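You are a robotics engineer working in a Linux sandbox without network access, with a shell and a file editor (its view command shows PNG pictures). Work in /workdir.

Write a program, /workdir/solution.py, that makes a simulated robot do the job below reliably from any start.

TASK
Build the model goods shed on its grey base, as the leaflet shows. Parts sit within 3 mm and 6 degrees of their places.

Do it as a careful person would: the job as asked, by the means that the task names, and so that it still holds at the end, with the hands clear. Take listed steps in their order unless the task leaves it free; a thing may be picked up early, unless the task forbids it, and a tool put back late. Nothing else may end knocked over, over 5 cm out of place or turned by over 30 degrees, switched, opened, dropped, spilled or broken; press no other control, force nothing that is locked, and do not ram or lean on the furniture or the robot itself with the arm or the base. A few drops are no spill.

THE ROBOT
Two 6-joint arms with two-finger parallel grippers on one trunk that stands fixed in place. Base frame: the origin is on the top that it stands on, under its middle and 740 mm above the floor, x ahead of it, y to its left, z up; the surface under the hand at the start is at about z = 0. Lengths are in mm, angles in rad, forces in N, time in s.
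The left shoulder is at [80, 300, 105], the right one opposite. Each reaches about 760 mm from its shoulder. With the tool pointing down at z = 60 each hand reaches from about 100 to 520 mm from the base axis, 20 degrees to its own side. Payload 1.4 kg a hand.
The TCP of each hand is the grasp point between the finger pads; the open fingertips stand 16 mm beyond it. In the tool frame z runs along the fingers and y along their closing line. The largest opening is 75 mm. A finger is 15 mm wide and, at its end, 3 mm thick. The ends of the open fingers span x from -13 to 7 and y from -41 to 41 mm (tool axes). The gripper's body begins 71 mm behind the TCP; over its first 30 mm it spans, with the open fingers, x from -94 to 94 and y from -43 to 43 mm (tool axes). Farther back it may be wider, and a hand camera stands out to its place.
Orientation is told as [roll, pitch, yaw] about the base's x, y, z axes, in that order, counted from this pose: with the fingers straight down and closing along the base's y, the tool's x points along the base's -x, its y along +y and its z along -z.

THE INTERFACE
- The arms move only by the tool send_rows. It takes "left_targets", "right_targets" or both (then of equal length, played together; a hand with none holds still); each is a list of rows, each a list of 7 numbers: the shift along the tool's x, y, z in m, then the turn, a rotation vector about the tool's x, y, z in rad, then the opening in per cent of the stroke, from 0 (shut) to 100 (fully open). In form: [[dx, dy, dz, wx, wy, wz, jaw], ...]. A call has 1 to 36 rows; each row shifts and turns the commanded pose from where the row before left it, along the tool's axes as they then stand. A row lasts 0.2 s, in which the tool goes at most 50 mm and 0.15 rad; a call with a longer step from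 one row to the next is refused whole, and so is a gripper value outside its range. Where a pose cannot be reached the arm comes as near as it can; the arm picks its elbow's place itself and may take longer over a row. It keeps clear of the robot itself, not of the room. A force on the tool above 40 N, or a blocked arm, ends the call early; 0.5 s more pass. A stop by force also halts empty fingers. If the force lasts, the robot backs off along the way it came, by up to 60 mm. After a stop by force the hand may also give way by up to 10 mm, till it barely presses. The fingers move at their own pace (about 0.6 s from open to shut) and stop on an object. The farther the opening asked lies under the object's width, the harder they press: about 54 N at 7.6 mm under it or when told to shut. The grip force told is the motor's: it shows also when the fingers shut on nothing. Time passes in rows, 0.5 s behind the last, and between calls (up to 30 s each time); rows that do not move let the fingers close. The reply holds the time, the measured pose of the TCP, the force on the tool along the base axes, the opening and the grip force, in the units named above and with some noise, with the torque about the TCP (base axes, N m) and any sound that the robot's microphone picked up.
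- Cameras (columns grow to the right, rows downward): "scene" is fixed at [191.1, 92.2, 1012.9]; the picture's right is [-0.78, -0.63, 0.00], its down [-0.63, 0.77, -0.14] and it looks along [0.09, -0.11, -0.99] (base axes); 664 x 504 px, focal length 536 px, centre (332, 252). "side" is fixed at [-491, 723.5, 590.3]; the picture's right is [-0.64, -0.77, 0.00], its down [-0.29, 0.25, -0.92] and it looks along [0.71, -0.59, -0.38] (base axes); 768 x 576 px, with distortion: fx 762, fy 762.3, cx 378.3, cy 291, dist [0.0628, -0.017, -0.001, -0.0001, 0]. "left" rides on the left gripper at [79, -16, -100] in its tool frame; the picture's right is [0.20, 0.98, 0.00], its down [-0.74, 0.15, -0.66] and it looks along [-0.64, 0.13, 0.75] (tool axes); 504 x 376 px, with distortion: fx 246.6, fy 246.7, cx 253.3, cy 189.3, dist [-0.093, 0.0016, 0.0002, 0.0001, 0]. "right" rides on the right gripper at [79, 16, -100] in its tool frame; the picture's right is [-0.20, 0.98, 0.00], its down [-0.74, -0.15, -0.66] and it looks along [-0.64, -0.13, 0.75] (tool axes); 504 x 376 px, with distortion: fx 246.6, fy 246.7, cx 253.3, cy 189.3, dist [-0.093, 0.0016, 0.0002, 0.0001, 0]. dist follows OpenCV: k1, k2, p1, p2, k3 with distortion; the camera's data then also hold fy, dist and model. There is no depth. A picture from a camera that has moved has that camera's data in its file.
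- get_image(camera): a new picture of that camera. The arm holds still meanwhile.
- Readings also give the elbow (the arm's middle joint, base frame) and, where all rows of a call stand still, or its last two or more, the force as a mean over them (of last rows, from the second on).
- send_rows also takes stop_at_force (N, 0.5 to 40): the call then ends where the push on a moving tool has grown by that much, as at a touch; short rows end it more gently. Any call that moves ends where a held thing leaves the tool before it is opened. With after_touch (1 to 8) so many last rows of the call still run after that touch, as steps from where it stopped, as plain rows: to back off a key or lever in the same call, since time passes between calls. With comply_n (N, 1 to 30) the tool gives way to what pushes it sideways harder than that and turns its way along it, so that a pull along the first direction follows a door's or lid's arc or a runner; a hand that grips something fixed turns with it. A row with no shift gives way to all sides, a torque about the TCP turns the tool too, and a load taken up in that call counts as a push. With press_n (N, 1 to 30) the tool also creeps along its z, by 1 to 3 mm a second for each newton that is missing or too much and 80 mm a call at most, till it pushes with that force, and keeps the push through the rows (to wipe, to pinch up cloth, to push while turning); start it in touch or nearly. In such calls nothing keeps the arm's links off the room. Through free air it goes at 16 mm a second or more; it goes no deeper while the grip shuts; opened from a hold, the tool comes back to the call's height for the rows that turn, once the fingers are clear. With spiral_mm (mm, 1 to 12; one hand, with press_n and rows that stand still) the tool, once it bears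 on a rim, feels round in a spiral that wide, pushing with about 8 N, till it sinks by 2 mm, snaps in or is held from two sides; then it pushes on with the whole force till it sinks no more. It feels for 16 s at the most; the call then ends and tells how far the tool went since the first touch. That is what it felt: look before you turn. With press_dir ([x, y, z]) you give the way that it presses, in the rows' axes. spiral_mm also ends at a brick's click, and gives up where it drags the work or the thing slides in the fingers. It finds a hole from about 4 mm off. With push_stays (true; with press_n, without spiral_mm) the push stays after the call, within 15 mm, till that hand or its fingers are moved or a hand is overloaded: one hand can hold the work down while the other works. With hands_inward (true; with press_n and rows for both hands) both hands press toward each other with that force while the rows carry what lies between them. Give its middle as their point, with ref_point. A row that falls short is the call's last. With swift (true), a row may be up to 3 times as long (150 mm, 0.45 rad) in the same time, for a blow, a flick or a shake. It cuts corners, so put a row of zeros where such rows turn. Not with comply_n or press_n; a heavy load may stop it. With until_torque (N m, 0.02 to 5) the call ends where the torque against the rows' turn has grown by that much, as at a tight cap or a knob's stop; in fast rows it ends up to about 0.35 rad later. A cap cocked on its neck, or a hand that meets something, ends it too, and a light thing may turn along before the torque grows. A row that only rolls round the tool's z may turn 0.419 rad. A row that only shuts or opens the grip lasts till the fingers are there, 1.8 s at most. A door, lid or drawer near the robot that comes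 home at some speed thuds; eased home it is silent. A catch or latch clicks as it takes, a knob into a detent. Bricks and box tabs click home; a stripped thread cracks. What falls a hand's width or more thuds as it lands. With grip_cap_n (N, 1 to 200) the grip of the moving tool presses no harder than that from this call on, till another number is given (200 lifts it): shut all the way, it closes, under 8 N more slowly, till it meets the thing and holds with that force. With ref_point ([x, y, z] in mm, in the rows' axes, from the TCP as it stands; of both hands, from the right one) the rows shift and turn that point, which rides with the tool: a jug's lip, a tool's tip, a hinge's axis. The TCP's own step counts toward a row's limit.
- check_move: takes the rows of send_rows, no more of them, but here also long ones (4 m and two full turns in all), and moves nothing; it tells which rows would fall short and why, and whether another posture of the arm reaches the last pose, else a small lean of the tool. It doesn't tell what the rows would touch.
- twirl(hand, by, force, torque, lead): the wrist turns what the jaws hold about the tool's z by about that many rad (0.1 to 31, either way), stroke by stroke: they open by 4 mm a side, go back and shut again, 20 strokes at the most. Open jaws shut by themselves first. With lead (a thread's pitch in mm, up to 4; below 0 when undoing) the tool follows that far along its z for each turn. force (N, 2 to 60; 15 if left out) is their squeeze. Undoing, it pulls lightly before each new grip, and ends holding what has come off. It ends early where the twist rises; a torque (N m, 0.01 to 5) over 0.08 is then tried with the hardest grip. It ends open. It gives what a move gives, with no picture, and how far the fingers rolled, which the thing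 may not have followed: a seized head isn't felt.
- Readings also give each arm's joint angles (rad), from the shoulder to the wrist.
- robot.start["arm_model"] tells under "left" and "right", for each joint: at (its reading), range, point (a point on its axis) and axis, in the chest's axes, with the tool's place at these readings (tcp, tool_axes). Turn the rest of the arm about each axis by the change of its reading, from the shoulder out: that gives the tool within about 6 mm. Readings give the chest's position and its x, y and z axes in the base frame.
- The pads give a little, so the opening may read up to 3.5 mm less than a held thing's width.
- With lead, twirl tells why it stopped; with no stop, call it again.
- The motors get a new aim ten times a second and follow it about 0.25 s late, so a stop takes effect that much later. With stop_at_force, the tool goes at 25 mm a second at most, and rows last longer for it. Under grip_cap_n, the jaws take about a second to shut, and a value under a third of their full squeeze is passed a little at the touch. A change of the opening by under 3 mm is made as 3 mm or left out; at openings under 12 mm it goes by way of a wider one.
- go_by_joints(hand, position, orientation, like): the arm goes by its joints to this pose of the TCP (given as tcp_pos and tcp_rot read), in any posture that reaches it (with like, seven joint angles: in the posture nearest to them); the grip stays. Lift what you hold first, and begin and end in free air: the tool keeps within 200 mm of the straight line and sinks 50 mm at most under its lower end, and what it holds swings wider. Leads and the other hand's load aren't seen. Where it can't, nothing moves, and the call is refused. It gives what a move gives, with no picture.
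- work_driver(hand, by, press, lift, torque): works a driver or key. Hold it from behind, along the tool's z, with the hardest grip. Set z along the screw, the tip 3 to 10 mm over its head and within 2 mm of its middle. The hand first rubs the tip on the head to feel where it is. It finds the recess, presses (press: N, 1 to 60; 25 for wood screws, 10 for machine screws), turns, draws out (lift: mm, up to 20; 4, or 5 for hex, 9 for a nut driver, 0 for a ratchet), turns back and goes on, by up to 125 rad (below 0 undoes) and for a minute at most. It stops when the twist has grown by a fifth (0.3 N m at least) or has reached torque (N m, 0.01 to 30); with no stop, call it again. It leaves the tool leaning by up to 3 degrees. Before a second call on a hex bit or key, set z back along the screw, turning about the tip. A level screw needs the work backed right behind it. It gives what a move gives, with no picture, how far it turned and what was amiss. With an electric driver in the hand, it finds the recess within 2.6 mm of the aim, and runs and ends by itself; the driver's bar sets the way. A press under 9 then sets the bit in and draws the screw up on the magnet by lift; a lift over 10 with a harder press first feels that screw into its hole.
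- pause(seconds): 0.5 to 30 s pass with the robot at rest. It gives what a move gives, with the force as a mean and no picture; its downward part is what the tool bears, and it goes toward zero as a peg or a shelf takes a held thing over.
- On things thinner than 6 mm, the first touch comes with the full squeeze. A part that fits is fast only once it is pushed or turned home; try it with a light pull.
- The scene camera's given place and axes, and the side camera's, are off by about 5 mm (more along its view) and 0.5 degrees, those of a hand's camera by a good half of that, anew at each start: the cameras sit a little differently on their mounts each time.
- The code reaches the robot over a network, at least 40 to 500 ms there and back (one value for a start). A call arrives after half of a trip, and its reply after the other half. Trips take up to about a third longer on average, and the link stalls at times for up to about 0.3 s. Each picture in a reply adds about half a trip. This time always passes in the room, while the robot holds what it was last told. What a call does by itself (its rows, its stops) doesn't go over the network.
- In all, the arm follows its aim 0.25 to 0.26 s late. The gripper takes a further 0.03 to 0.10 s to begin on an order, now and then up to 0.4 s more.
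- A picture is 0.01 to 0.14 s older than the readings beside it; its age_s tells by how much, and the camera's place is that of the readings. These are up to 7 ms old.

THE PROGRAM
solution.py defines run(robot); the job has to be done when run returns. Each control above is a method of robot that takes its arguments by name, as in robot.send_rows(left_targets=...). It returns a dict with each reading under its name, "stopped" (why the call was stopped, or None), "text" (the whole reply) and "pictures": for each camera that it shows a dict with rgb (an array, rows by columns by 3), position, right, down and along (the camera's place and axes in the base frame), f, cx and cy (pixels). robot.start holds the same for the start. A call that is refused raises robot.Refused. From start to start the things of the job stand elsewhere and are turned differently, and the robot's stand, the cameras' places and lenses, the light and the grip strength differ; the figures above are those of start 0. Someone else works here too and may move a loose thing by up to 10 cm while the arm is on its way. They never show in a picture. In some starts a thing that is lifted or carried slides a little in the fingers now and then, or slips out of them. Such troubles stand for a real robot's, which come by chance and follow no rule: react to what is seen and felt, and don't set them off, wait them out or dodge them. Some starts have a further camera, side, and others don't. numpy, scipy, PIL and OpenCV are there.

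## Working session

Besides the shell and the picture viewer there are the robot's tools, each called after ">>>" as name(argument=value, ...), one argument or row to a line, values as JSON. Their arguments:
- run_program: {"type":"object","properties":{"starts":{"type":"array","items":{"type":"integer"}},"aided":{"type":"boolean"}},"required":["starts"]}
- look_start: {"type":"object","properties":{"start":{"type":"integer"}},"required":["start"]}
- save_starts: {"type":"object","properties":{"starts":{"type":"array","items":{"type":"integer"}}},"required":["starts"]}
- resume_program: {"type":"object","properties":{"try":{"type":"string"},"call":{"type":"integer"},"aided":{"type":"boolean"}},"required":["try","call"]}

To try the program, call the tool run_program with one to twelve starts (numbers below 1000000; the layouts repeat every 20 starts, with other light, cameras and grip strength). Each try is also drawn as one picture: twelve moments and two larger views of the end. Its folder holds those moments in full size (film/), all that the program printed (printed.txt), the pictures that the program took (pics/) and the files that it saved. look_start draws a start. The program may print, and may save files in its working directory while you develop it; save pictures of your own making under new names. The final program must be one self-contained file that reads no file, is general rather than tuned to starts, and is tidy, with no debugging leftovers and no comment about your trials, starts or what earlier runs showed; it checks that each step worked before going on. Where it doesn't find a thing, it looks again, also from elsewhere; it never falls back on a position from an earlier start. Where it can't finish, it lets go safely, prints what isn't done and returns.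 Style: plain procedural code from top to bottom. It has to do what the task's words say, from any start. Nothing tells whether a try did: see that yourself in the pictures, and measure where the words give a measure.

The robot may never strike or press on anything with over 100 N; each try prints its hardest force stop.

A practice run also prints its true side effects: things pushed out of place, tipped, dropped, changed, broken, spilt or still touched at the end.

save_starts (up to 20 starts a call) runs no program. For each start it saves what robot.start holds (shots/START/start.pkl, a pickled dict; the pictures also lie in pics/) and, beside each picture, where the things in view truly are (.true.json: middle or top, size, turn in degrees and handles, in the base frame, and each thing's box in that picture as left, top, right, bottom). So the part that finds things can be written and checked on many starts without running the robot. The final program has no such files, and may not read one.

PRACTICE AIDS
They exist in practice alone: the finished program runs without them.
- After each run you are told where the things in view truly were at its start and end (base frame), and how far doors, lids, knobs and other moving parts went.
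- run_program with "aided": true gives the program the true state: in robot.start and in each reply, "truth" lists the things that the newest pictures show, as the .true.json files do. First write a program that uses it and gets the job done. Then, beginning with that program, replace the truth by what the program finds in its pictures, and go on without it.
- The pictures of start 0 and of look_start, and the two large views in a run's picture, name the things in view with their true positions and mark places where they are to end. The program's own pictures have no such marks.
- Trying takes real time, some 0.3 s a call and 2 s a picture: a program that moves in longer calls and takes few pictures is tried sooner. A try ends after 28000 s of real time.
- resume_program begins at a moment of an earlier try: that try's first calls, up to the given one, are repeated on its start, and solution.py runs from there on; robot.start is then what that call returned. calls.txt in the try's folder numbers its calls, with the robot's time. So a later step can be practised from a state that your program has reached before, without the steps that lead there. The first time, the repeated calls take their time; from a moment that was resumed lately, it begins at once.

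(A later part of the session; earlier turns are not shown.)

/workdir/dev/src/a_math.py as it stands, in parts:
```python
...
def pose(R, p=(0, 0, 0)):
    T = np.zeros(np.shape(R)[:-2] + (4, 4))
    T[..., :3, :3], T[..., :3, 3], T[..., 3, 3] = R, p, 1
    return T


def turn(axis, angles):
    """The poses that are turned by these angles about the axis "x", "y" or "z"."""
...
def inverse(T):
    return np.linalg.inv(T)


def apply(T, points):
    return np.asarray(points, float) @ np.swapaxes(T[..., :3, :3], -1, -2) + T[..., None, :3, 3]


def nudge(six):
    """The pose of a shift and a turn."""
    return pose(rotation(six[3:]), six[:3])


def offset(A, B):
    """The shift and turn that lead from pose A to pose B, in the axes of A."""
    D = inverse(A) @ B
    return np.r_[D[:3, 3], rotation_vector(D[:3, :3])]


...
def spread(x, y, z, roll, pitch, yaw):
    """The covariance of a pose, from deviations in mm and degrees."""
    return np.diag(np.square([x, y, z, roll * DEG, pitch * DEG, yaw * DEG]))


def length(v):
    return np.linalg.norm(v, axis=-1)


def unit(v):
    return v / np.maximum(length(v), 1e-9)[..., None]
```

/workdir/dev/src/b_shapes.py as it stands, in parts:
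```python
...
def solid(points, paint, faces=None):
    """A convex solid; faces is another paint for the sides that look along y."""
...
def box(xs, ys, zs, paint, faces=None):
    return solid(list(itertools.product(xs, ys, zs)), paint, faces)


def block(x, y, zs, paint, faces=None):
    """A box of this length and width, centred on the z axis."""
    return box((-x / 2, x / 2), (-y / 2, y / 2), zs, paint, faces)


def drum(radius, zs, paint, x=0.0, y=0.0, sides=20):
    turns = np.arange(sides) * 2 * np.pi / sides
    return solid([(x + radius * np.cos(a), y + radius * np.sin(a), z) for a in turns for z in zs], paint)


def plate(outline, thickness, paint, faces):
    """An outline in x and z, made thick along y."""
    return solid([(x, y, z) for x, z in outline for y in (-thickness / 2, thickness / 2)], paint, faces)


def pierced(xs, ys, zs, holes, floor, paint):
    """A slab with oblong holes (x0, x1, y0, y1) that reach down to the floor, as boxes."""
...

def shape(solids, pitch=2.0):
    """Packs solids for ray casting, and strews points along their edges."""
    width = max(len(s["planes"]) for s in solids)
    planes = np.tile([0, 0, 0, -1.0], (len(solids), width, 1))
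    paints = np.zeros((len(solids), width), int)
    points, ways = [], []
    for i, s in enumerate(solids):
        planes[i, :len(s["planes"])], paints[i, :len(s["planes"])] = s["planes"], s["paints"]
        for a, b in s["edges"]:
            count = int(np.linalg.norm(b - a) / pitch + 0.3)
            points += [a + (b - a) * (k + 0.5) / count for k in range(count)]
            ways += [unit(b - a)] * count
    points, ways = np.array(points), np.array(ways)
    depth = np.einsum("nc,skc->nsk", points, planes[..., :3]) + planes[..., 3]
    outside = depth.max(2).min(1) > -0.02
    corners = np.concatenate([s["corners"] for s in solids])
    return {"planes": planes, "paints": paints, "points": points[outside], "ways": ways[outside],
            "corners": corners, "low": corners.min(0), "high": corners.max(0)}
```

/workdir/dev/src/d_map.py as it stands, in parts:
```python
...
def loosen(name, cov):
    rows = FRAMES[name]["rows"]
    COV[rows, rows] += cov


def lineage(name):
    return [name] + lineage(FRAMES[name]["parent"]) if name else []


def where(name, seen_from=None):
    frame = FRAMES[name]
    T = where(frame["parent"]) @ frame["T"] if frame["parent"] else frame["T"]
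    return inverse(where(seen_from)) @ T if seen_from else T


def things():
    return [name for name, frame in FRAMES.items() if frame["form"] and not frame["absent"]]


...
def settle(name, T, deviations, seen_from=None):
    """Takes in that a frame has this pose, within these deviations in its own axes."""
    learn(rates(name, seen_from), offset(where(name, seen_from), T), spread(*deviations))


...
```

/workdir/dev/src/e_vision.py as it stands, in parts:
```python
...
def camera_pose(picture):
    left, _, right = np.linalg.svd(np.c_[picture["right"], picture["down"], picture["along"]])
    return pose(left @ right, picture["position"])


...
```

View /workdir/v/a.png

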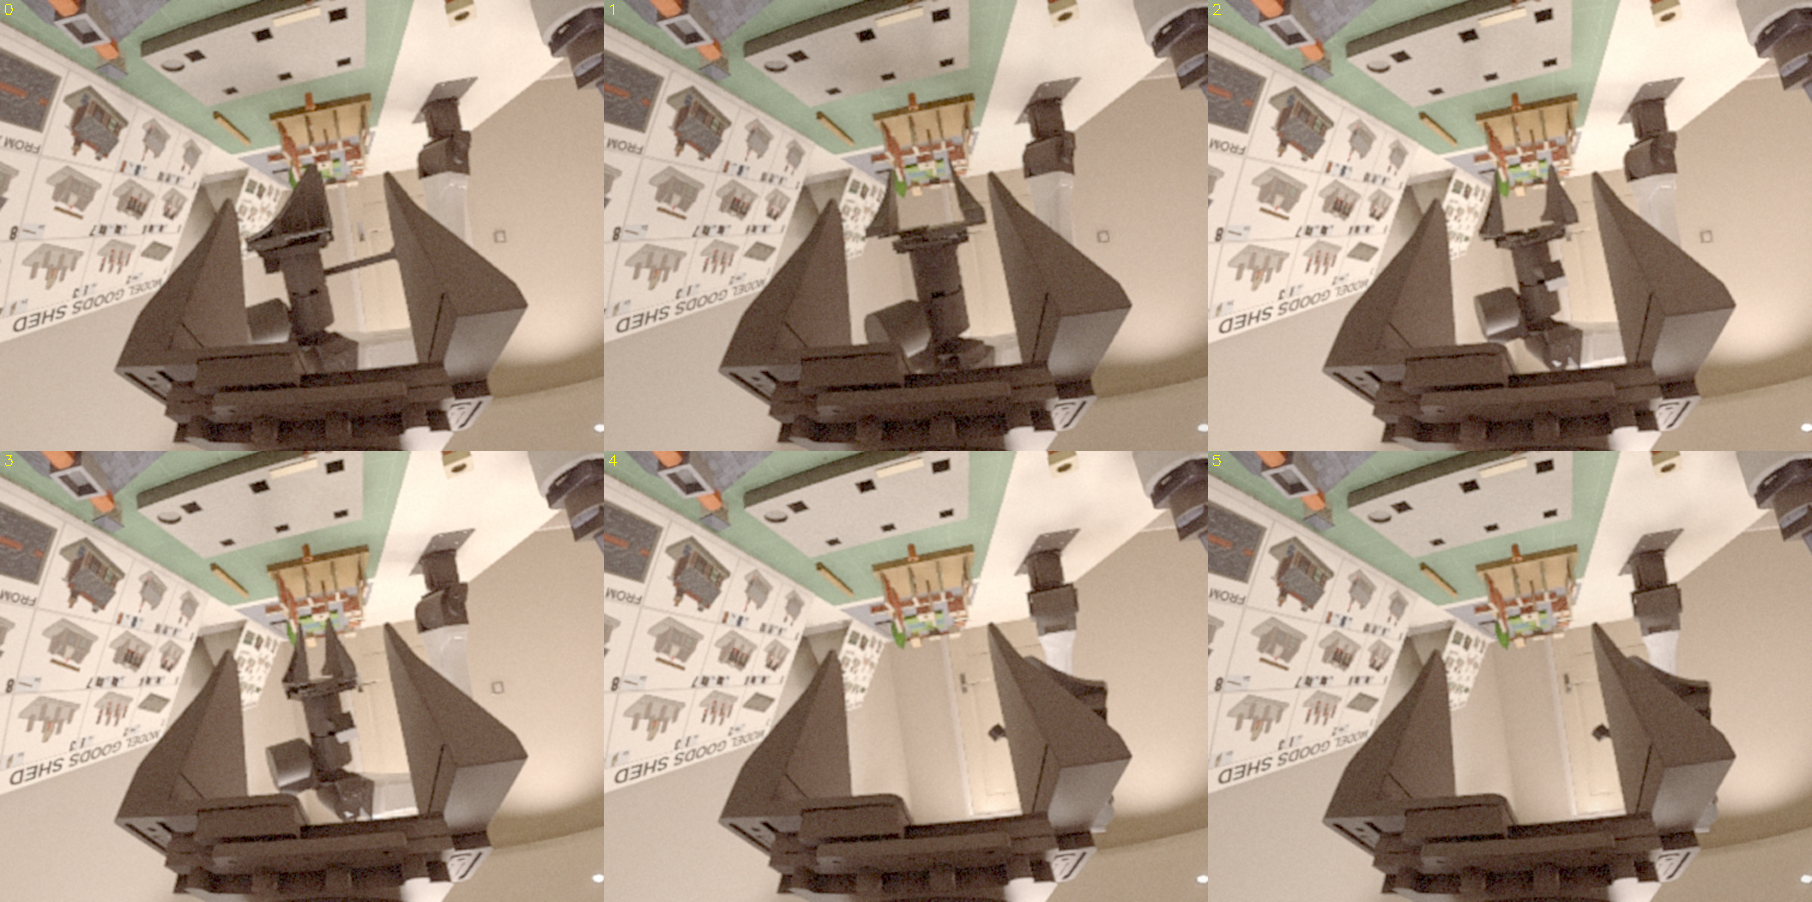

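View /workdir/v/b.png

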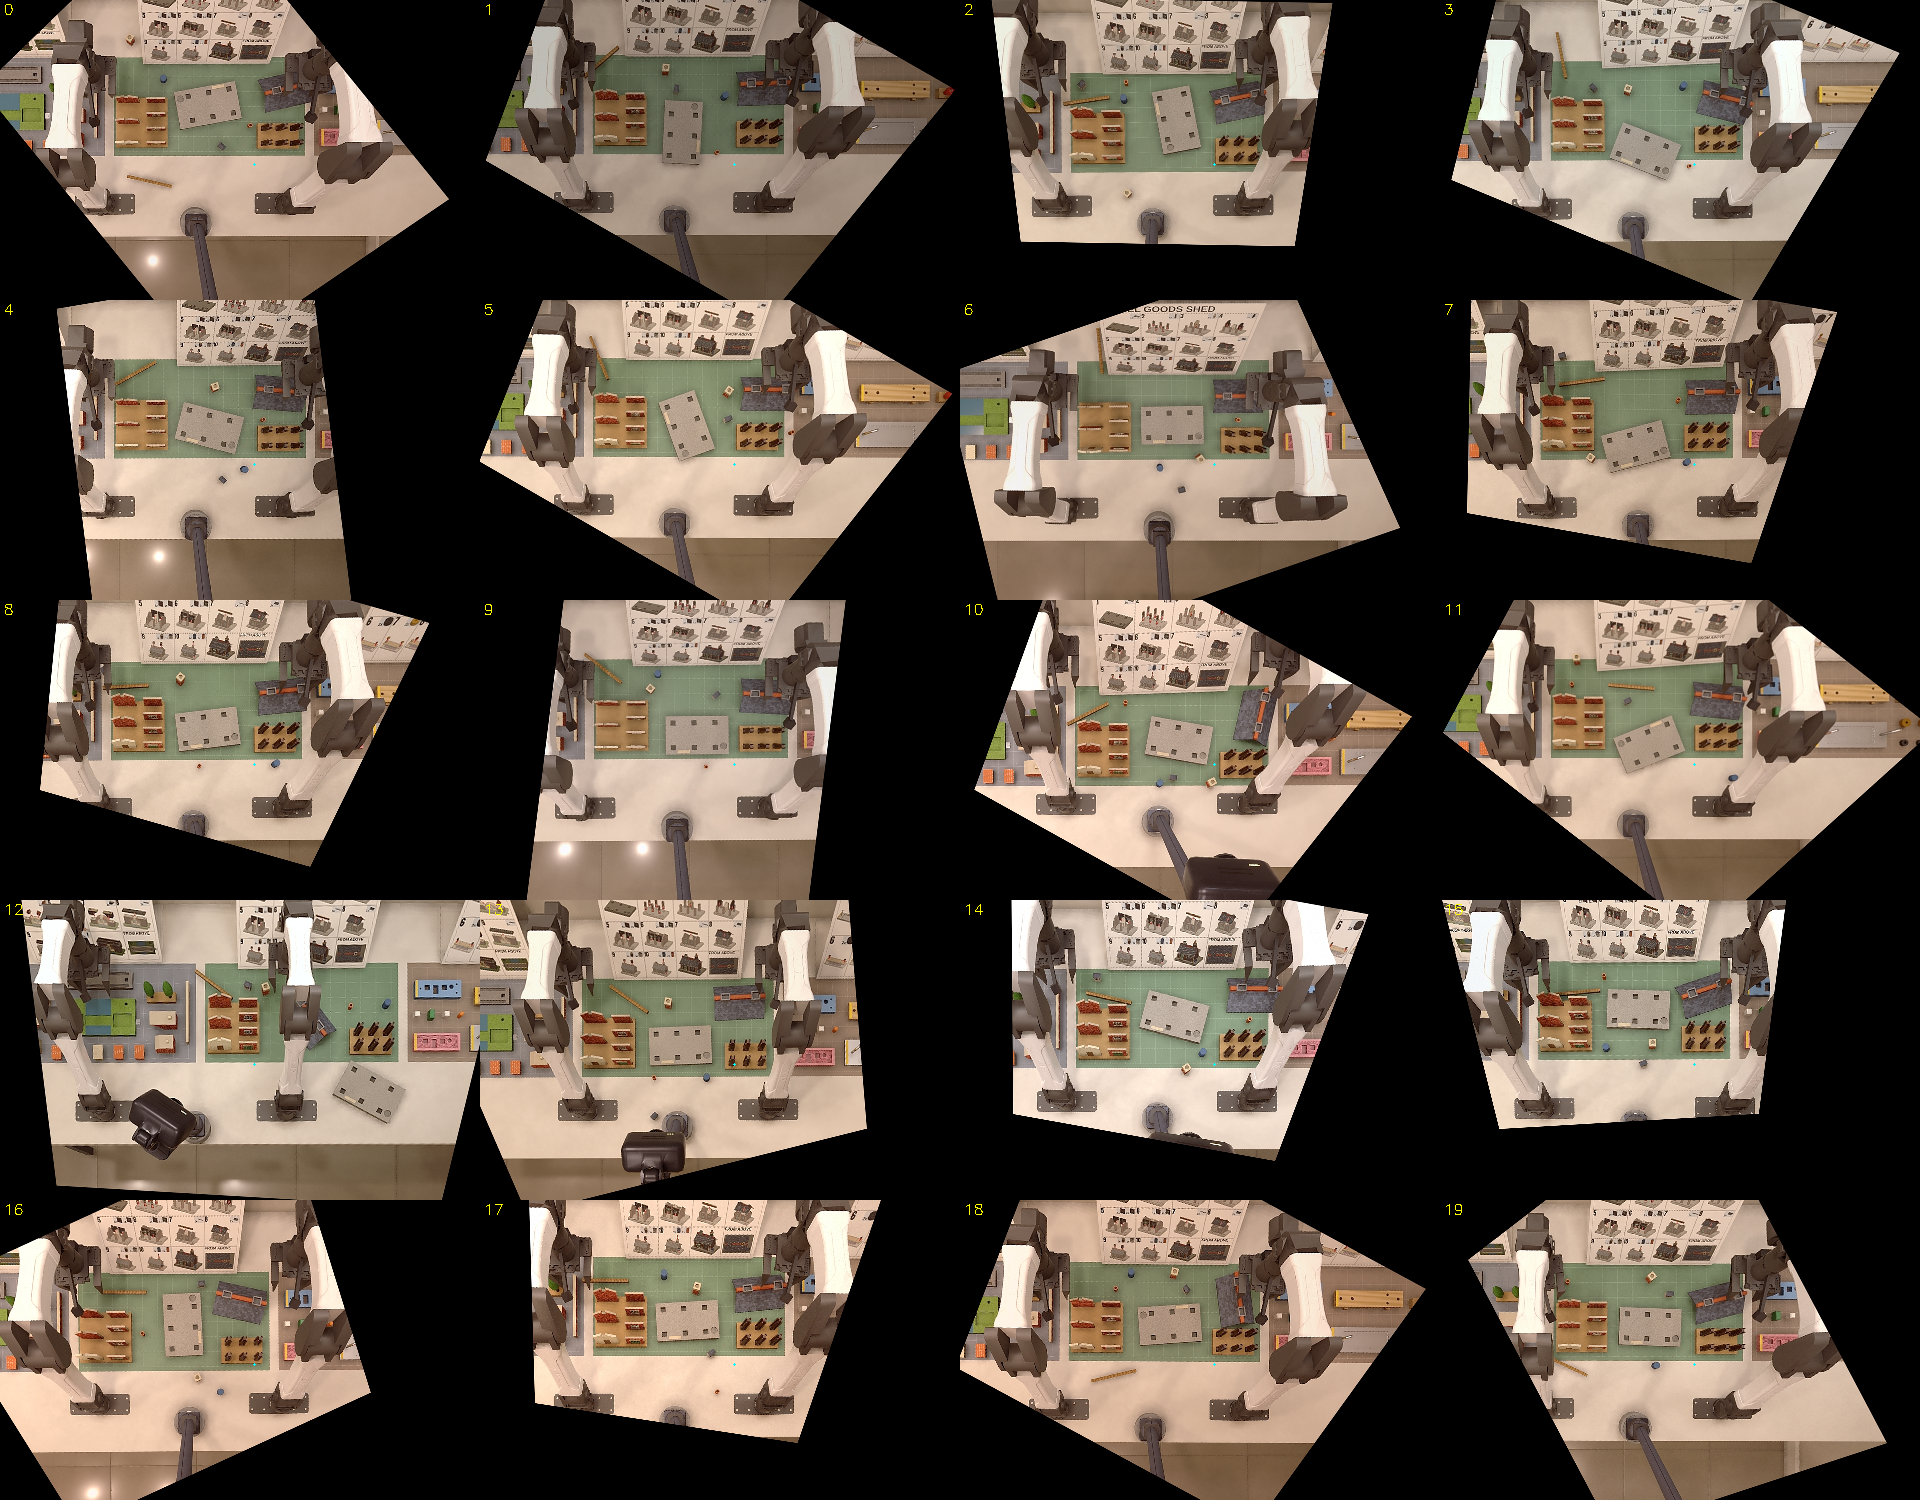

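```bash
cd /workdir/dev
cat > src/f_arms.py <<'E'


# ---------------------------------------------------------------- the arms

HANDS = {"left": 1, "right": -1}
ARMS = {}
FOOT = (60.0, 300.0, 105.0)
SHOULDER, UPPER_ARM, FOREARM, FOREARM_BEND, WRIST = 20.0, 264.0, 252.24, 0.2402, 74.1
DOWN = np.diag([-1.0, 1.0, -1.0, 1.0])
WRIST_TO_TCP = at(44.0, 0.0, 166.2)
LOWEST = np.array([-2.58, -1.536, 0.45, -1.536, -1.536, -2.059])
HIGHEST = np.array([2.58, 2.059, 3.054, 1.536, 1.536, 2.059])
FRICTION = np.array([0.007, 0.020, 0.018, 0.015, 0.014, 0.012])  # how far each joint trails its aim
STROKE = 75.0
ERROR_KINDS = {"zero": [0.02, 0.04, 0.04, 0.05, 0.04, 0.03],
               "sag": [1e-4, 0.008, 0.008, 0.012, 0.012, 1e-4],
               "play": [0.003, 1e-4, 1e-4, 0.001, 0.001, 0.001]}
UNMODELLED = spread(1.0, 1.0, 1.0, 0.25, 0.25, 0.25)
JITTER = spread(0.4, 0.4, 0.3, 0.08, 0.08, 0.08)


def links(q):
    """The poses of upper arm, forearm, wrist and TCP on the arm's foot, at these joint angles."""
    q = np.moveaxis(q, -1, 0)
    upper = turn("z", q[0]) @ at(x=SHOULDER) @ turn("y", q[1])
    fore = upper @ at(z=UPPER_ARM) @ turn("y", q[2] - FOREARM_BEND)
    wrist = fore @ at(z=FOREARM) @ turn("y", q[3] + FOREARM_BEND) @ at(z=WRIST) @ turn("y", -np.pi)
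    return upper, fore, wrist, wrist @ turn("x", q[4]) @ turn("z", q[5]) @ DOWN @ WRIST_TO_TCP


def joints_for(T):
    """The joint angles for these poses of the TCP on the arm's foot; nan where out of reach."""
    W = T @ inverse(WRIST_TO_TCP) @ DOWN
    heading = np.arctan2(W[..., 1, 3], W[..., 0, 3])
    M = turn("z", -heading) @ W
    pitch = np.arctan2(M[..., 0, 2], M[..., 2, 2]) + np.pi
    out, up = M[..., 0, 3] - SHOULDER - WRIST * np.sin(pitch), M[..., 2, 3] - WRIST * np.cos(pitch)
    cosine = (out ** 2 + up ** 2 - UPPER_ARM ** 2 - FOREARM ** 2) / (2 * UPPER_ARM * FOREARM)
    bend = np.arccos(np.where(np.abs(cosine) < 1, cosine, np.nan))
    shoulder = np.arctan2(out, up) - np.arctan2(FOREARM * np.sin(bend), UPPER_ARM + FOREARM * np.cos(bend))
    return np.stack([heading, shoulder, bend + FOREARM_BEND, pitch - shoulder - bend - FOREARM_BEND,
                     np.arcsin(np.clip(-M[..., 1, 2], -1, 1)), np.arctan2(M[..., 1, 0], M[..., 1, 1])], -1)


def jacobian(q):
    """The shift and turn of the TCP, in the tool's axes, for each joint's turn."""
    D = inverse(links(q)[3]) @ links(q + 1e-5 * np.eye(6))[3]
    return np.c_[D[:, :3, 3], D[:, 2, 1], D[:, 0, 2], D[:, 1, 0]].T / 1e-5


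def foot_of(hand):
    return at(FOOT[0], FOOT[1] * HANDS[hand], FOOT[2])


def joints_at(hand, T):
    """The true joint angles that bring the TCP to these poses of the map."""
    return joints_for(inverse(where(hand + " foot")) @ T @ inverse(FRAMES[hand]["T"]))


def error_sizes(q, side):
    """How strongly each kind of joint error acts: always, by the hand's lever, by the last move."""
    heights = apply(links(q + 1e-4 * np.eye(7, 6))[3], [(-30, 0, -110)])[:, 0, 2]
    return {"zero": np.ones(6), "sag": (heights[6] - heights[:6]) / 1e-4 / 300, "play": side}


def joint_errors(hand, q, side):
    """How far the joints truly are from their readings."""
    return sum(FRAMES[f"{hand} {kind}"]["errors"] * size for kind, size in error_sizes(q, side).items())


def place_arm(hand):
    """Sets the arm's frame by its readings and by what is known of their errors."""
    arm = ARMS[hand]
    arm["q"] = arm["read"] + joint_errors(hand, arm["read"], arm["side"])
    sizes, J = error_sizes(arm["read"], arm["side"]), jacobian(arm["q"])
    FRAMES[hand + " arm"].update(T=links(arm["q"])[3],
                                 gain=sum(J * size @ FRAMES[f"{hand} {kind}"]["gain"] for kind, size in sizes.items()))


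def room_in_joints(hand, q):
    """How far the joints stay inside their ranges, truly and by their readings."""
    read = q - FRAMES[hand + " zero"]["errors"]
    room = np.minimum(np.minimum(q, read - FRICTION) - LOWEST, HIGHEST - np.maximum(q, read + FRICTION))
    return np.nan_to_num(room.min(-1), nan=-1.0)


def take_joints(hand, read):
    """Takes in new joint readings; what the error model misses fades as the posture changes."""
    arm, rows = ARMS[hand], FRAMES[hand]["rows"]
    way = length(read - arm["read"])
    if way > 0.003:
        kept = np.exp(-way / 0.8)
        FRAMES[hand]["T"] = nudge(kept * offset(np.eye(4), FRAMES[hand]["T"]))
        COV[rows, :] *= kept
        COV[:, rows] *= kept
        loosen(hand, (1 - kept ** 2) * UNMODELLED + JITTER)
    arm["read"] = read
    place_arm(hand)


def read_pose(reply, hand):
    turned = Rotation.from_euler("xyz", reply[hand + "_tcp_rot"]).as_matrix()
    return pose(turned, reply[hand + "_tcp_pos"]) @ DOWN


def take_readings(reply):
    for hand, arm in ARMS.items():
        take_joints(hand, joints_for(inverse(foot_of(hand)) @ read_pose(reply, hand)))
        arm["opening"] = reply[hand + "_opening"]
        for side in (-1, 1):
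            put(f"{hand} finger {side}", at(y=side * arm["opening"] / 2), spread(0, 0.3, 0, 0, 0, 0), hand, FINGERS[side])


def enter_arms(start):
    for hand in HANDS:
        T = read_pose(start, hand)
        ARMS[hand] = {"read": joints_for(inverse(foot_of(hand)) @ T), "side": np.zeros(6), "bias": np.zeros(6),
                      "jaw": STROKE, "held": None, "mount": inverse(T) @ camera_pose(start["pictures"][hand])}
        for kind, sizes in ERROR_KINDS.items():
            put(f"{hand} {kind}", np.eye(4), np.diag(np.square(sizes)))
        put(hand + " foot", foot_of(hand), spread(20, 20, 20, 0.4, 0.4, 0))
        put(hand + " arm", np.eye(4), np.zeros((6, 6)), hand + " foot")
        put(hand, np.eye(4), UNMODELLED, hand + " arm")
        put(hand + " camera", ARMS[hand]["mount"], spread(2.2, 2.2, 2.8, 0.3, 0.3, 0.3), hand)
    take_readings(start)
    for hand in HANDS:
        settle(hand, where(hand), (6, 6, 6, 30, 30, 30))


# ---------------------------------------------------------------- moving

def set_aim(robot, hand):
    """Makes the pose that the arm reads its commanded pose, from which the next rows count."""
    arm = ARMS[hand]
    arm["aim"] = np.clip(arm["read"], LOWEST + 0.01, HIGHEST - 0.01)
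    T = foot_of(hand) @ links(arm["aim"])[3] @ DOWN
    try:
        take_readings(robot.go_by_joints(hand=hand, position=T[:3, 3].tolist(),
                                         orientation=Rotation.from_matrix(T[:3, :3]).as_euler("xyz").tolist()))
    except robot.Refused:
        pass


def send_aims(robot, hand, aims, rest, **options):
    """Plays these joint aims as rows. False if the robot ended that early."""
    arm, rows = ARMS[hand], []
    jaw = float(np.clip(arm["jaw"] / STROKE, 0, 1) * 100)
    for aim in aims:
        T = links(np.linspace(arm["aim"], aim, 9))[3]
        count = int(max(max(length(step[:3]) / 42, length(step[3:]) / 0.13) for step in map(offset, T, T[1:])) * 8) + 1
        T = links(np.linspace(arm["aim"], aim, count + 1))[3]
        rows += [[*(step * (0.001, 0.001, 0.001, 1, 1, 1)).tolist(), jaw] for step in map(offset, T, T[1:])]
        arm["aim"] = aim
    rows += [[0.0] * 6 + [jaw]] * rest
    for first in range(0, len(rows), 36):
        reply = robot.send_rows(**{hand + "_targets": rows[first:first + 36]}, **options)
        take_readings(reply)
        if reply["stopped"] or "out of reach" in reply["text"]:
            set_aim(robot, hand)
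            return False
    return True


def aims_along(hand, path):
    """The aims that lead the true joints along a path: each leads its joint by the friction."""
    arm = ARMS[hand]
    here, aim, aims = arm["q"], arm["aim"], []
    for q in path:
        moves = np.abs(q - here) > 0.0015
        side = np.where(moves, np.sign(q - here), arm["side"])
        lead = side * FRICTION + arm["bias"] - joint_errors(hand, q - arm["q"] + arm["read"], side)
        if (side != arm["side"]).any():
            aims.append(np.where(moves, here + lead - 0.15 * side * FRICTION, aim))
        here, aim, arm["side"] = np.where(moves, q, here), np.where(moves, q + lead, aim), side
        aims.append(aim)
    return np.clip(aims, LOWEST + 0.003, HIGHEST - 0.003)


def follow(robot, hand, path, rest=3, free=True):
    """Leads the arm along a path of true joint angles; in free air, learns how far it trails."""
    arm = ARMS[hand]
    before = arm["read"]
    done = send_aims(robot, hand, aims_along(hand, path), rest)
    if done and free and rest > 1:
        trailed = arm["aim"] - arm["read"] - arm["side"] * FRICTION
        arm["bias"] += 0.4 * np.clip(trailed - arm["bias"], -0.015, 0.015) * (np.abs(arm["read"] - before) > 0.003)
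    return done


def line(hand, A, B, step=12.0):
    """The joint angles along a straight line of the TCP, without its first pose."""
    way = offset(A, B)
    count = int(max(length(way[:3]) / step, length(way[3:]) / 0.08)) + 1
    return joints_at(hand, np.array([A @ nudge(way * k / count) for k in range(1, count + 1)]))


def go_straight(robot, hand, T, step=12.0, **options):
    path = line(hand, where(hand), T, step)
    return not np.isnan(path).any() and follow(robot, hand, path, **options)


def set_jaws(robot, hand, opening, **options):
    ARMS[hand]["jaw"] = opening
    return send_aims(robot, hand, [], 2, **options)
E
cat > src/g_plan.py <<'E'


# ---------------------------------------------------------------- keeping clear

def finger_balls():
    """Balls (x, y, z, radius) that fill the finger on the +y side, with its pad at y = 0."""
    heights, backs, thicknesses = np.array(FINGER_SECTIONS[::-1])[:, [0, 2, 4]].T
    balls = []
    for z in (13.5, 8, 1, -7, -16, -27, -40, -55, -72):
        radius = max(np.interp(z, heights, thicknesses) / 2, 2.0)
        front, back = 7.5 - radius, np.interp(z, heights, backs) + 0.7 * radius
        count = int((front - back) / max(8.0, 1.6 * radius)) + 2
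        balls += [(x, radius, z, radius) for x in np.linspace(back, front, count)]
    return np.array(balls)


FINGER_BALLS = finger_balls()
BODY_BALLS = np.array([(x, y, -80, 22) for x in (-72, -44, -14) for y in (-25, 0, 25)]
                      + [(-44, 0, -125, 32), (-44, 0, -166, 34), (0, 0, -135, 14), (40, 0, -122, 16), (80, 0, -108, 22)], float)
LINK_BALLS = [np.array(balls, float) for balls in (
    [(0, 0, z, 42) for z in (90, 150, 210, 264)],
    [(-30, 0, z, 40) for z in (40, 100, 160, 220)],
    [(0, 0, WRIST, 42), (0, 0, 35, 36), (62, 0, 18, 40)])]
FIXTURES = {}


def hand_balls(hand, opening):
    fingers = FINGER_BALLS + (0, opening / 2, 0, 0)
    body = BODY_BALLS.copy()
    body[-2:, 1] = HANDS[hand] * np.array([-8, -16])
    return np.concatenate([fingers, fingers * (1, -1, 1, 1), body])


def moved_hull(planes, T):
    normals = planes[:, :3] @ T[:3, :3].T
    return np.c_[normals, planes[:, 3] - normals @ T[:3, 3]]


def obstacles(skip=()):
    """The planes of all convex hulls in the room, apart from these things and what the hands hold."""
    hulls = [hull for some in FIXTURES.values() for hull in some]
    for name in things():
        if name not in skip and not set(lineage(name)) & set(HANDS):
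            hulls += [moved_hull(planes, where(name)) for planes in FRAMES[name]["form"]["hulls"]]
    return hulls


def gaps(centres, radii, hulls):
    """For each set of balls, the least gap to these hulls."""
    points = centres.reshape(-1, 3).T.astype(np.float32)
    least = np.full(points.shape[1], 1e3, np.float32)
    for planes in hulls:
        planes = planes.astype(np.float32)
        least = np.minimum(least, (planes[:, :3] @ points + planes[:, 3:]).max(0))
    return (least.reshape(centres.shape[:-1]) - radii).min(-1)


def clearance(hand, q, opening, hulls, load=None):
    """The least gap, at each of these joint angles, between the room and the arm with its load,
    which is given as points in the tool's axes."""
    *arm, tool = [where(hand + " foot") @ T for T in links(q)]
    balls = hand_balls(hand, opening)
    if load is not None:
        balls = np.concatenate([np.c_[load, np.zeros(len(load))], balls])
    centres = np.concatenate([apply(T, some[:, :3]) for T, some in zip([tool @ FRAMES[hand]["T"], *arm], [balls, *LINK_BALLS])], -2)
    radii = np.concatenate([some[:, 3] for some in [balls, *LINK_BALLS]])
    body = slice(len(balls) - len(BODY_BALLS), len(balls))
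    upper_arm = centres[..., None, len(balls):len(balls) + 4, :]
    own = (length(centres[..., body, None, :] - upper_arm).min(-1) - radii[body]).min(-1) - 50
    beyond_shoulder = np.arange(len(radii)) != len(balls)
    return np.minimum(own, gaps(centres[..., beyond_shoulder, :], radii[beyond_shoulder], hulls))


def load_of(hand):
    name = ARMS[hand]["held"]
    return apply(where(name, hand), FRAMES[name]["form"]["outline"]) if name else None


def route(hand, goal):
    """Joint angles to pass on the way to the goal, high enough to clear the room; None if none do."""
    start, hulls, load = ARMS[hand]["q"], obstacles(), load_of(hand)
    opening = max(ARMS[hand]["opening"], ARMS[hand]["jaw"])
    ends = clearance(hand, np.array([start, goal]), opening, hulls, load)
    raised = [(a, b) for a in (0, 0.12, 0.25, 0.45) for b in (0, 0.12, 0.25, 0.45)]
    vias = np.array([start, goal]) - np.array(raised)[..., None] * (0, 1, 0, 0, 0, 0)
    best = None
    for _ in range(6):
        corners = np.concatenate([np.tile(start, (len(vias), 1, 1)), vias, np.tile(goal, (len(vias), 1, 1))], 1)
        q = np.concatenate([np.linspace(corners[:, k], corners[:, k + 1], count, axis=1) for k, count in enumerate((8, 30, 8))], 1)
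        way = np.cumsum(length(np.diff(q, axis=1, prepend=q[:, :1]) * (1, 1, 1, 0.6, 0.6, 0.3)), 1) * 330
        wanted = np.minimum(ends[0] + 0.25 * way, ends[1] + 0.25 * (way[:, -1:] - way)) - 2
        lack = (np.minimum(wanted, 25.0) - clearance(hand, q, opening, hulls, load)).max(1)
        cost = way[:, -1] + 60 * np.maximum(lack, 0) + 1e4 * (room_in_joints(hand, vias).min(1) < -0.03)
        k = cost.argmin()
        if best is None or cost[k] < best[0]:
            best = cost[k], lack[k], vias[k]
        if best[1] <= 1:
            break
        vias = best[2] + RANDOM.normal(size=(24, 2, 6)) * (0.12, 0.15, 0.2, 0.2, 0.1, 0.2) * RANDOM.uniform(0.2, 1.5, (24, 1, 1))
    return [*best[2], goal] if best[1] < 8 else None


def travel(robot, hand, goal):
    """Brings the arm to these joint angles, clear of the room."""
    path = None if np.isnan(goal).any() else route(hand, goal)
    return path is not None and follow(robot, hand, np.repeat(path, (2, 2, 1), axis=0))


def parked(hand):
    return np.array([1.9 * HANDS[hand], -0.45, 1.75, 1.3, 0.0, 0.0])


def park(robot, hand):
    return np.abs(ARMS[hand]["q"] - parked(hand)).max() < 0.2 or travel(robot, hand, parked(hand))


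def enter_fixtures(scene_camera):
    """The table, the arms' columns and the trunk with the pole that leans toward the fixed camera."""
    FIXTURES["table"] = [np.array([[0, 0, 1.0, 0]])]
    FIXTURES["trunk"] = [drum(52, (0, 110), "lead", sides=10)["planes"],
                         solid([(x + k * scene_camera[0], y + k * scene_camera[1], k * scene_camera[2])
                                for x in (-45, 45) for y in (-45, 45) for k in (0, 0.6)], "lead")["planes"]]
    FIXTURES["columns"] = [moved_hull(part["planes"], at(FOOT[0], FOOT[1] * side)) for side in HANDS.values()
                           for part in (drum(55, (0, 140), "lead", sides=10), block(70, 204, (0, 8), "lead"))]
E
python - <<'E'
s=open('src/b_shapes.py').read()
s=s.replace('def shape(solids, pitch=2.0):\n    """Packs solids for ray casting, and strews points along their edges."""','''def along_edges(solids, pitch):
    """Points strewn along the edges of solids, and the edges' directions there."""
    points, ways = [], []
    for a, b in (edge for s in solids for edge in s["edges"]):
        count = int(length(b - a) / pitch + 0.3)
        points += [a + (b - a) * (k + 0.5) / count for k in range(count)]
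        ways += [unit(b - a)] * count
    return np.reshape(points, (-1, 3)), np.reshape(ways, (-1, 3))


def shape(solids, hulls=None, pitch=1.5):
    """Packs solids for ray casting and for fitting. The hulls are plainer solids to keep clear of."""''')
i=s.index('    points, ways = [], []\n    for i, s in enumerate(solids):')
s=s[:i]+'''    for i, s in enumerate(solids):
        planes[i, :len(s["planes"])], paints[i, :len(s["planes"])] = s["planes"], s["paints"]
    points, ways = along_edges(solids, pitch)
    outside = (np.einsum("nc,skc->nsk", points, planes[..., :3]) + planes[..., 3]).max(2).min(1) > -0.02
    corners = np.concatenate([s["corners"] for s in solids])
    low, high = corners.min(0), corners.max(0)
    hulls = [box(*zip(low, high), "lead")] if hulls is None else hulls
    return {"planes": planes, "paints": paints, "points": points[outside], "ways": ways[outside],
            "low": low, "high": high, "hulls": [s["planes"] for s in hulls],
            "outline": np.concatenate([along_edges(hulls, 16.0)[0], *(s["corners"] for s in hulls)])}
'''
open('src/b_shapes.py','w').write(s)
E
cat > src/c_parts.py <<'E'


# ---------------------------------------------------------------- the kit

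FINGER_SECTIONS = [(13.6, 7.2, -3.5, -0.2, 2.4), (0.2, 7.5, -15.6, -0.2, 4.6), (-13.5, 7.5, -28.0, 0.6, 7.0),
                   (-57.7, 7.6, -68.0, 3.2, 25.0), (-62.0, 7.6, -90.0, 3.2, 25.0)]  # z, front, back, inside, outside
SOCKETS = [(x, y) for x in (-78, -10, 58) for y in (-40, 40)]
RACK_HOLES = [(x, y) for x in (-25, 25) for y in (-48, 0, 48)]
DECK = 18.0


def finger(side):
    solids = [solid([(x, side * y, z) for z, *xy in pair for x in xy[:2] for y in xy[2:]], "finger")
              for pair in zip(FINGER_SECTIONS, FINGER_SECTIONS[1:])]
    form = shape(solids + [box((-90, 9), sorted((-60 * side, 25 * side)), (-100, -60), "finger")])
    tip = form["points"][:, 2] > -45
    return {**form, "points": form["points"][tip], "ways": form["ways"][tip]}


def squares(middles, width):
    return [(x - width / 2, x + width / 2, y - width / 2, y + width / 2) for x, y in middles]


def post():
    core = [(10.5, 14), (10.5, 70), (8.2, 75)]
    ribs = [(4.5, 14), (4.5, 70), (3.0, 75)]
    solids = [block(16, 16, (0, 14), "post"),
              solid([(a * w / 2, b * w / 2, z) for w, z in core for a in (-1, 1) for b in (-1, 1)], "post")]
    return shape(solids + [solid([(a * x, b * y, z) for w, z in ribs for x in (8, 8 - w) for y in (8, 8 - w)], "post")
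                           for a in (-1, 1) for b in (-1, 1)])


def panel(*joinery):
    return shape([block(57, 6, (0, 61), "cream", "brick"), *joinery])


def gable(faces, notch):
    wall = plate([(-34.6, 0), (34.6, 0), (34.6, 71.5), (-34.6, 71.5), (5.6, notch), (-5.6, notch)], 6, "cream", faces)
    horns = [plate([(a * 34.6, 71.5), (a * 5.6, 92), (a * 5.6, 71.5)], 6, "cream", faces) for a in (-1, 1)]
    return shape([wall, *horns], [plate([(a * x, z) for x, z in ((35, 0), (35, 72), (6, 92)) for a in (-1, 1)], 6, "cream", faces)])


def roof():
    slopes = [solid([(x, a * y, z) for x in (-82.5, 82.5) for y, z in ((57, 2), (55, 0), (0, 42), (0, 38))], "slate") for a in (-1, 1)]
    ridge = [solid([(x, a * y, z) for x in xs for a in (-1, 1) for y, z in ((7.4, 32), (7.4, 40), (3.7, 46))], "ridge")
             for xs in ((-82.5, -63), (-35, 35), (63, 82.5))]
    collars = [part for x in (-49, 49) for part in pierced((x - 14, x + 14), (-11, 11), (33, 52), [(x - 10.5, x + 10.5, -7.5, 7.5)], 42, "lead")]
    hulls = [solid([(x, a * y, z) for x in (-82.5, 82.5) for a in (-1, 1) for y, z in ((57, 0), (57, 3), (3, 47))], "slate")]
    return shape(slopes + ridge + collars, hulls + [box((x - 14, x + 14), (-11, 11), (30, 52), "lead") for x in (-49, 49)])


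FINGERS = {side: finger(side) for side in (-1, 1)}
FORMS = {
    "mat": shape([block(326, 640, (0.9, 1.2), "mat")], pitch=4.0),
    "base": shape(pierced((-102, 102), (-62, 62), (0, DECK), squares(SOCKETS, 16.5), 4, "stone")
                  + [box((-64, -24), (-58.3, -48.5), (DECK, 20), "step")], [block(204, 124, (0, DECK), "stone")]),
    "post rack": shape(pierced((-42, 42), (-68, 68), (0, 14), squares(RACK_HOLES, 18), 4, "rack")),
    "wall rack": shape([block(164, 170, (0, 14), "rack")]),
    "post": post(),
    "plain": panel(),
    "window": panel(block(30, 9, (20, 48), "joinery")),
    "door": panel(block(30, 9, (0, 38), "joinery"), block(34, 11, (38, 44), "joinery")),
    "gable": gable("brick", 77),
    "partition": gable("plaster", 80),
    "beam": shape([block(151, 10.3, (0, 10.4), "beam")]),
    "roof": roof(),
}
E
cat > build.sh <<'E'
#!/bin/bash
cat /workdir/dev/src/[a-z]_*.py > /workdir/dev/core.py
E
chmod +x build.sh; ./build.sh; time python core.py
```

```text
real	0m1.002s
user	0m0.828s
sys	0m0.150s
```

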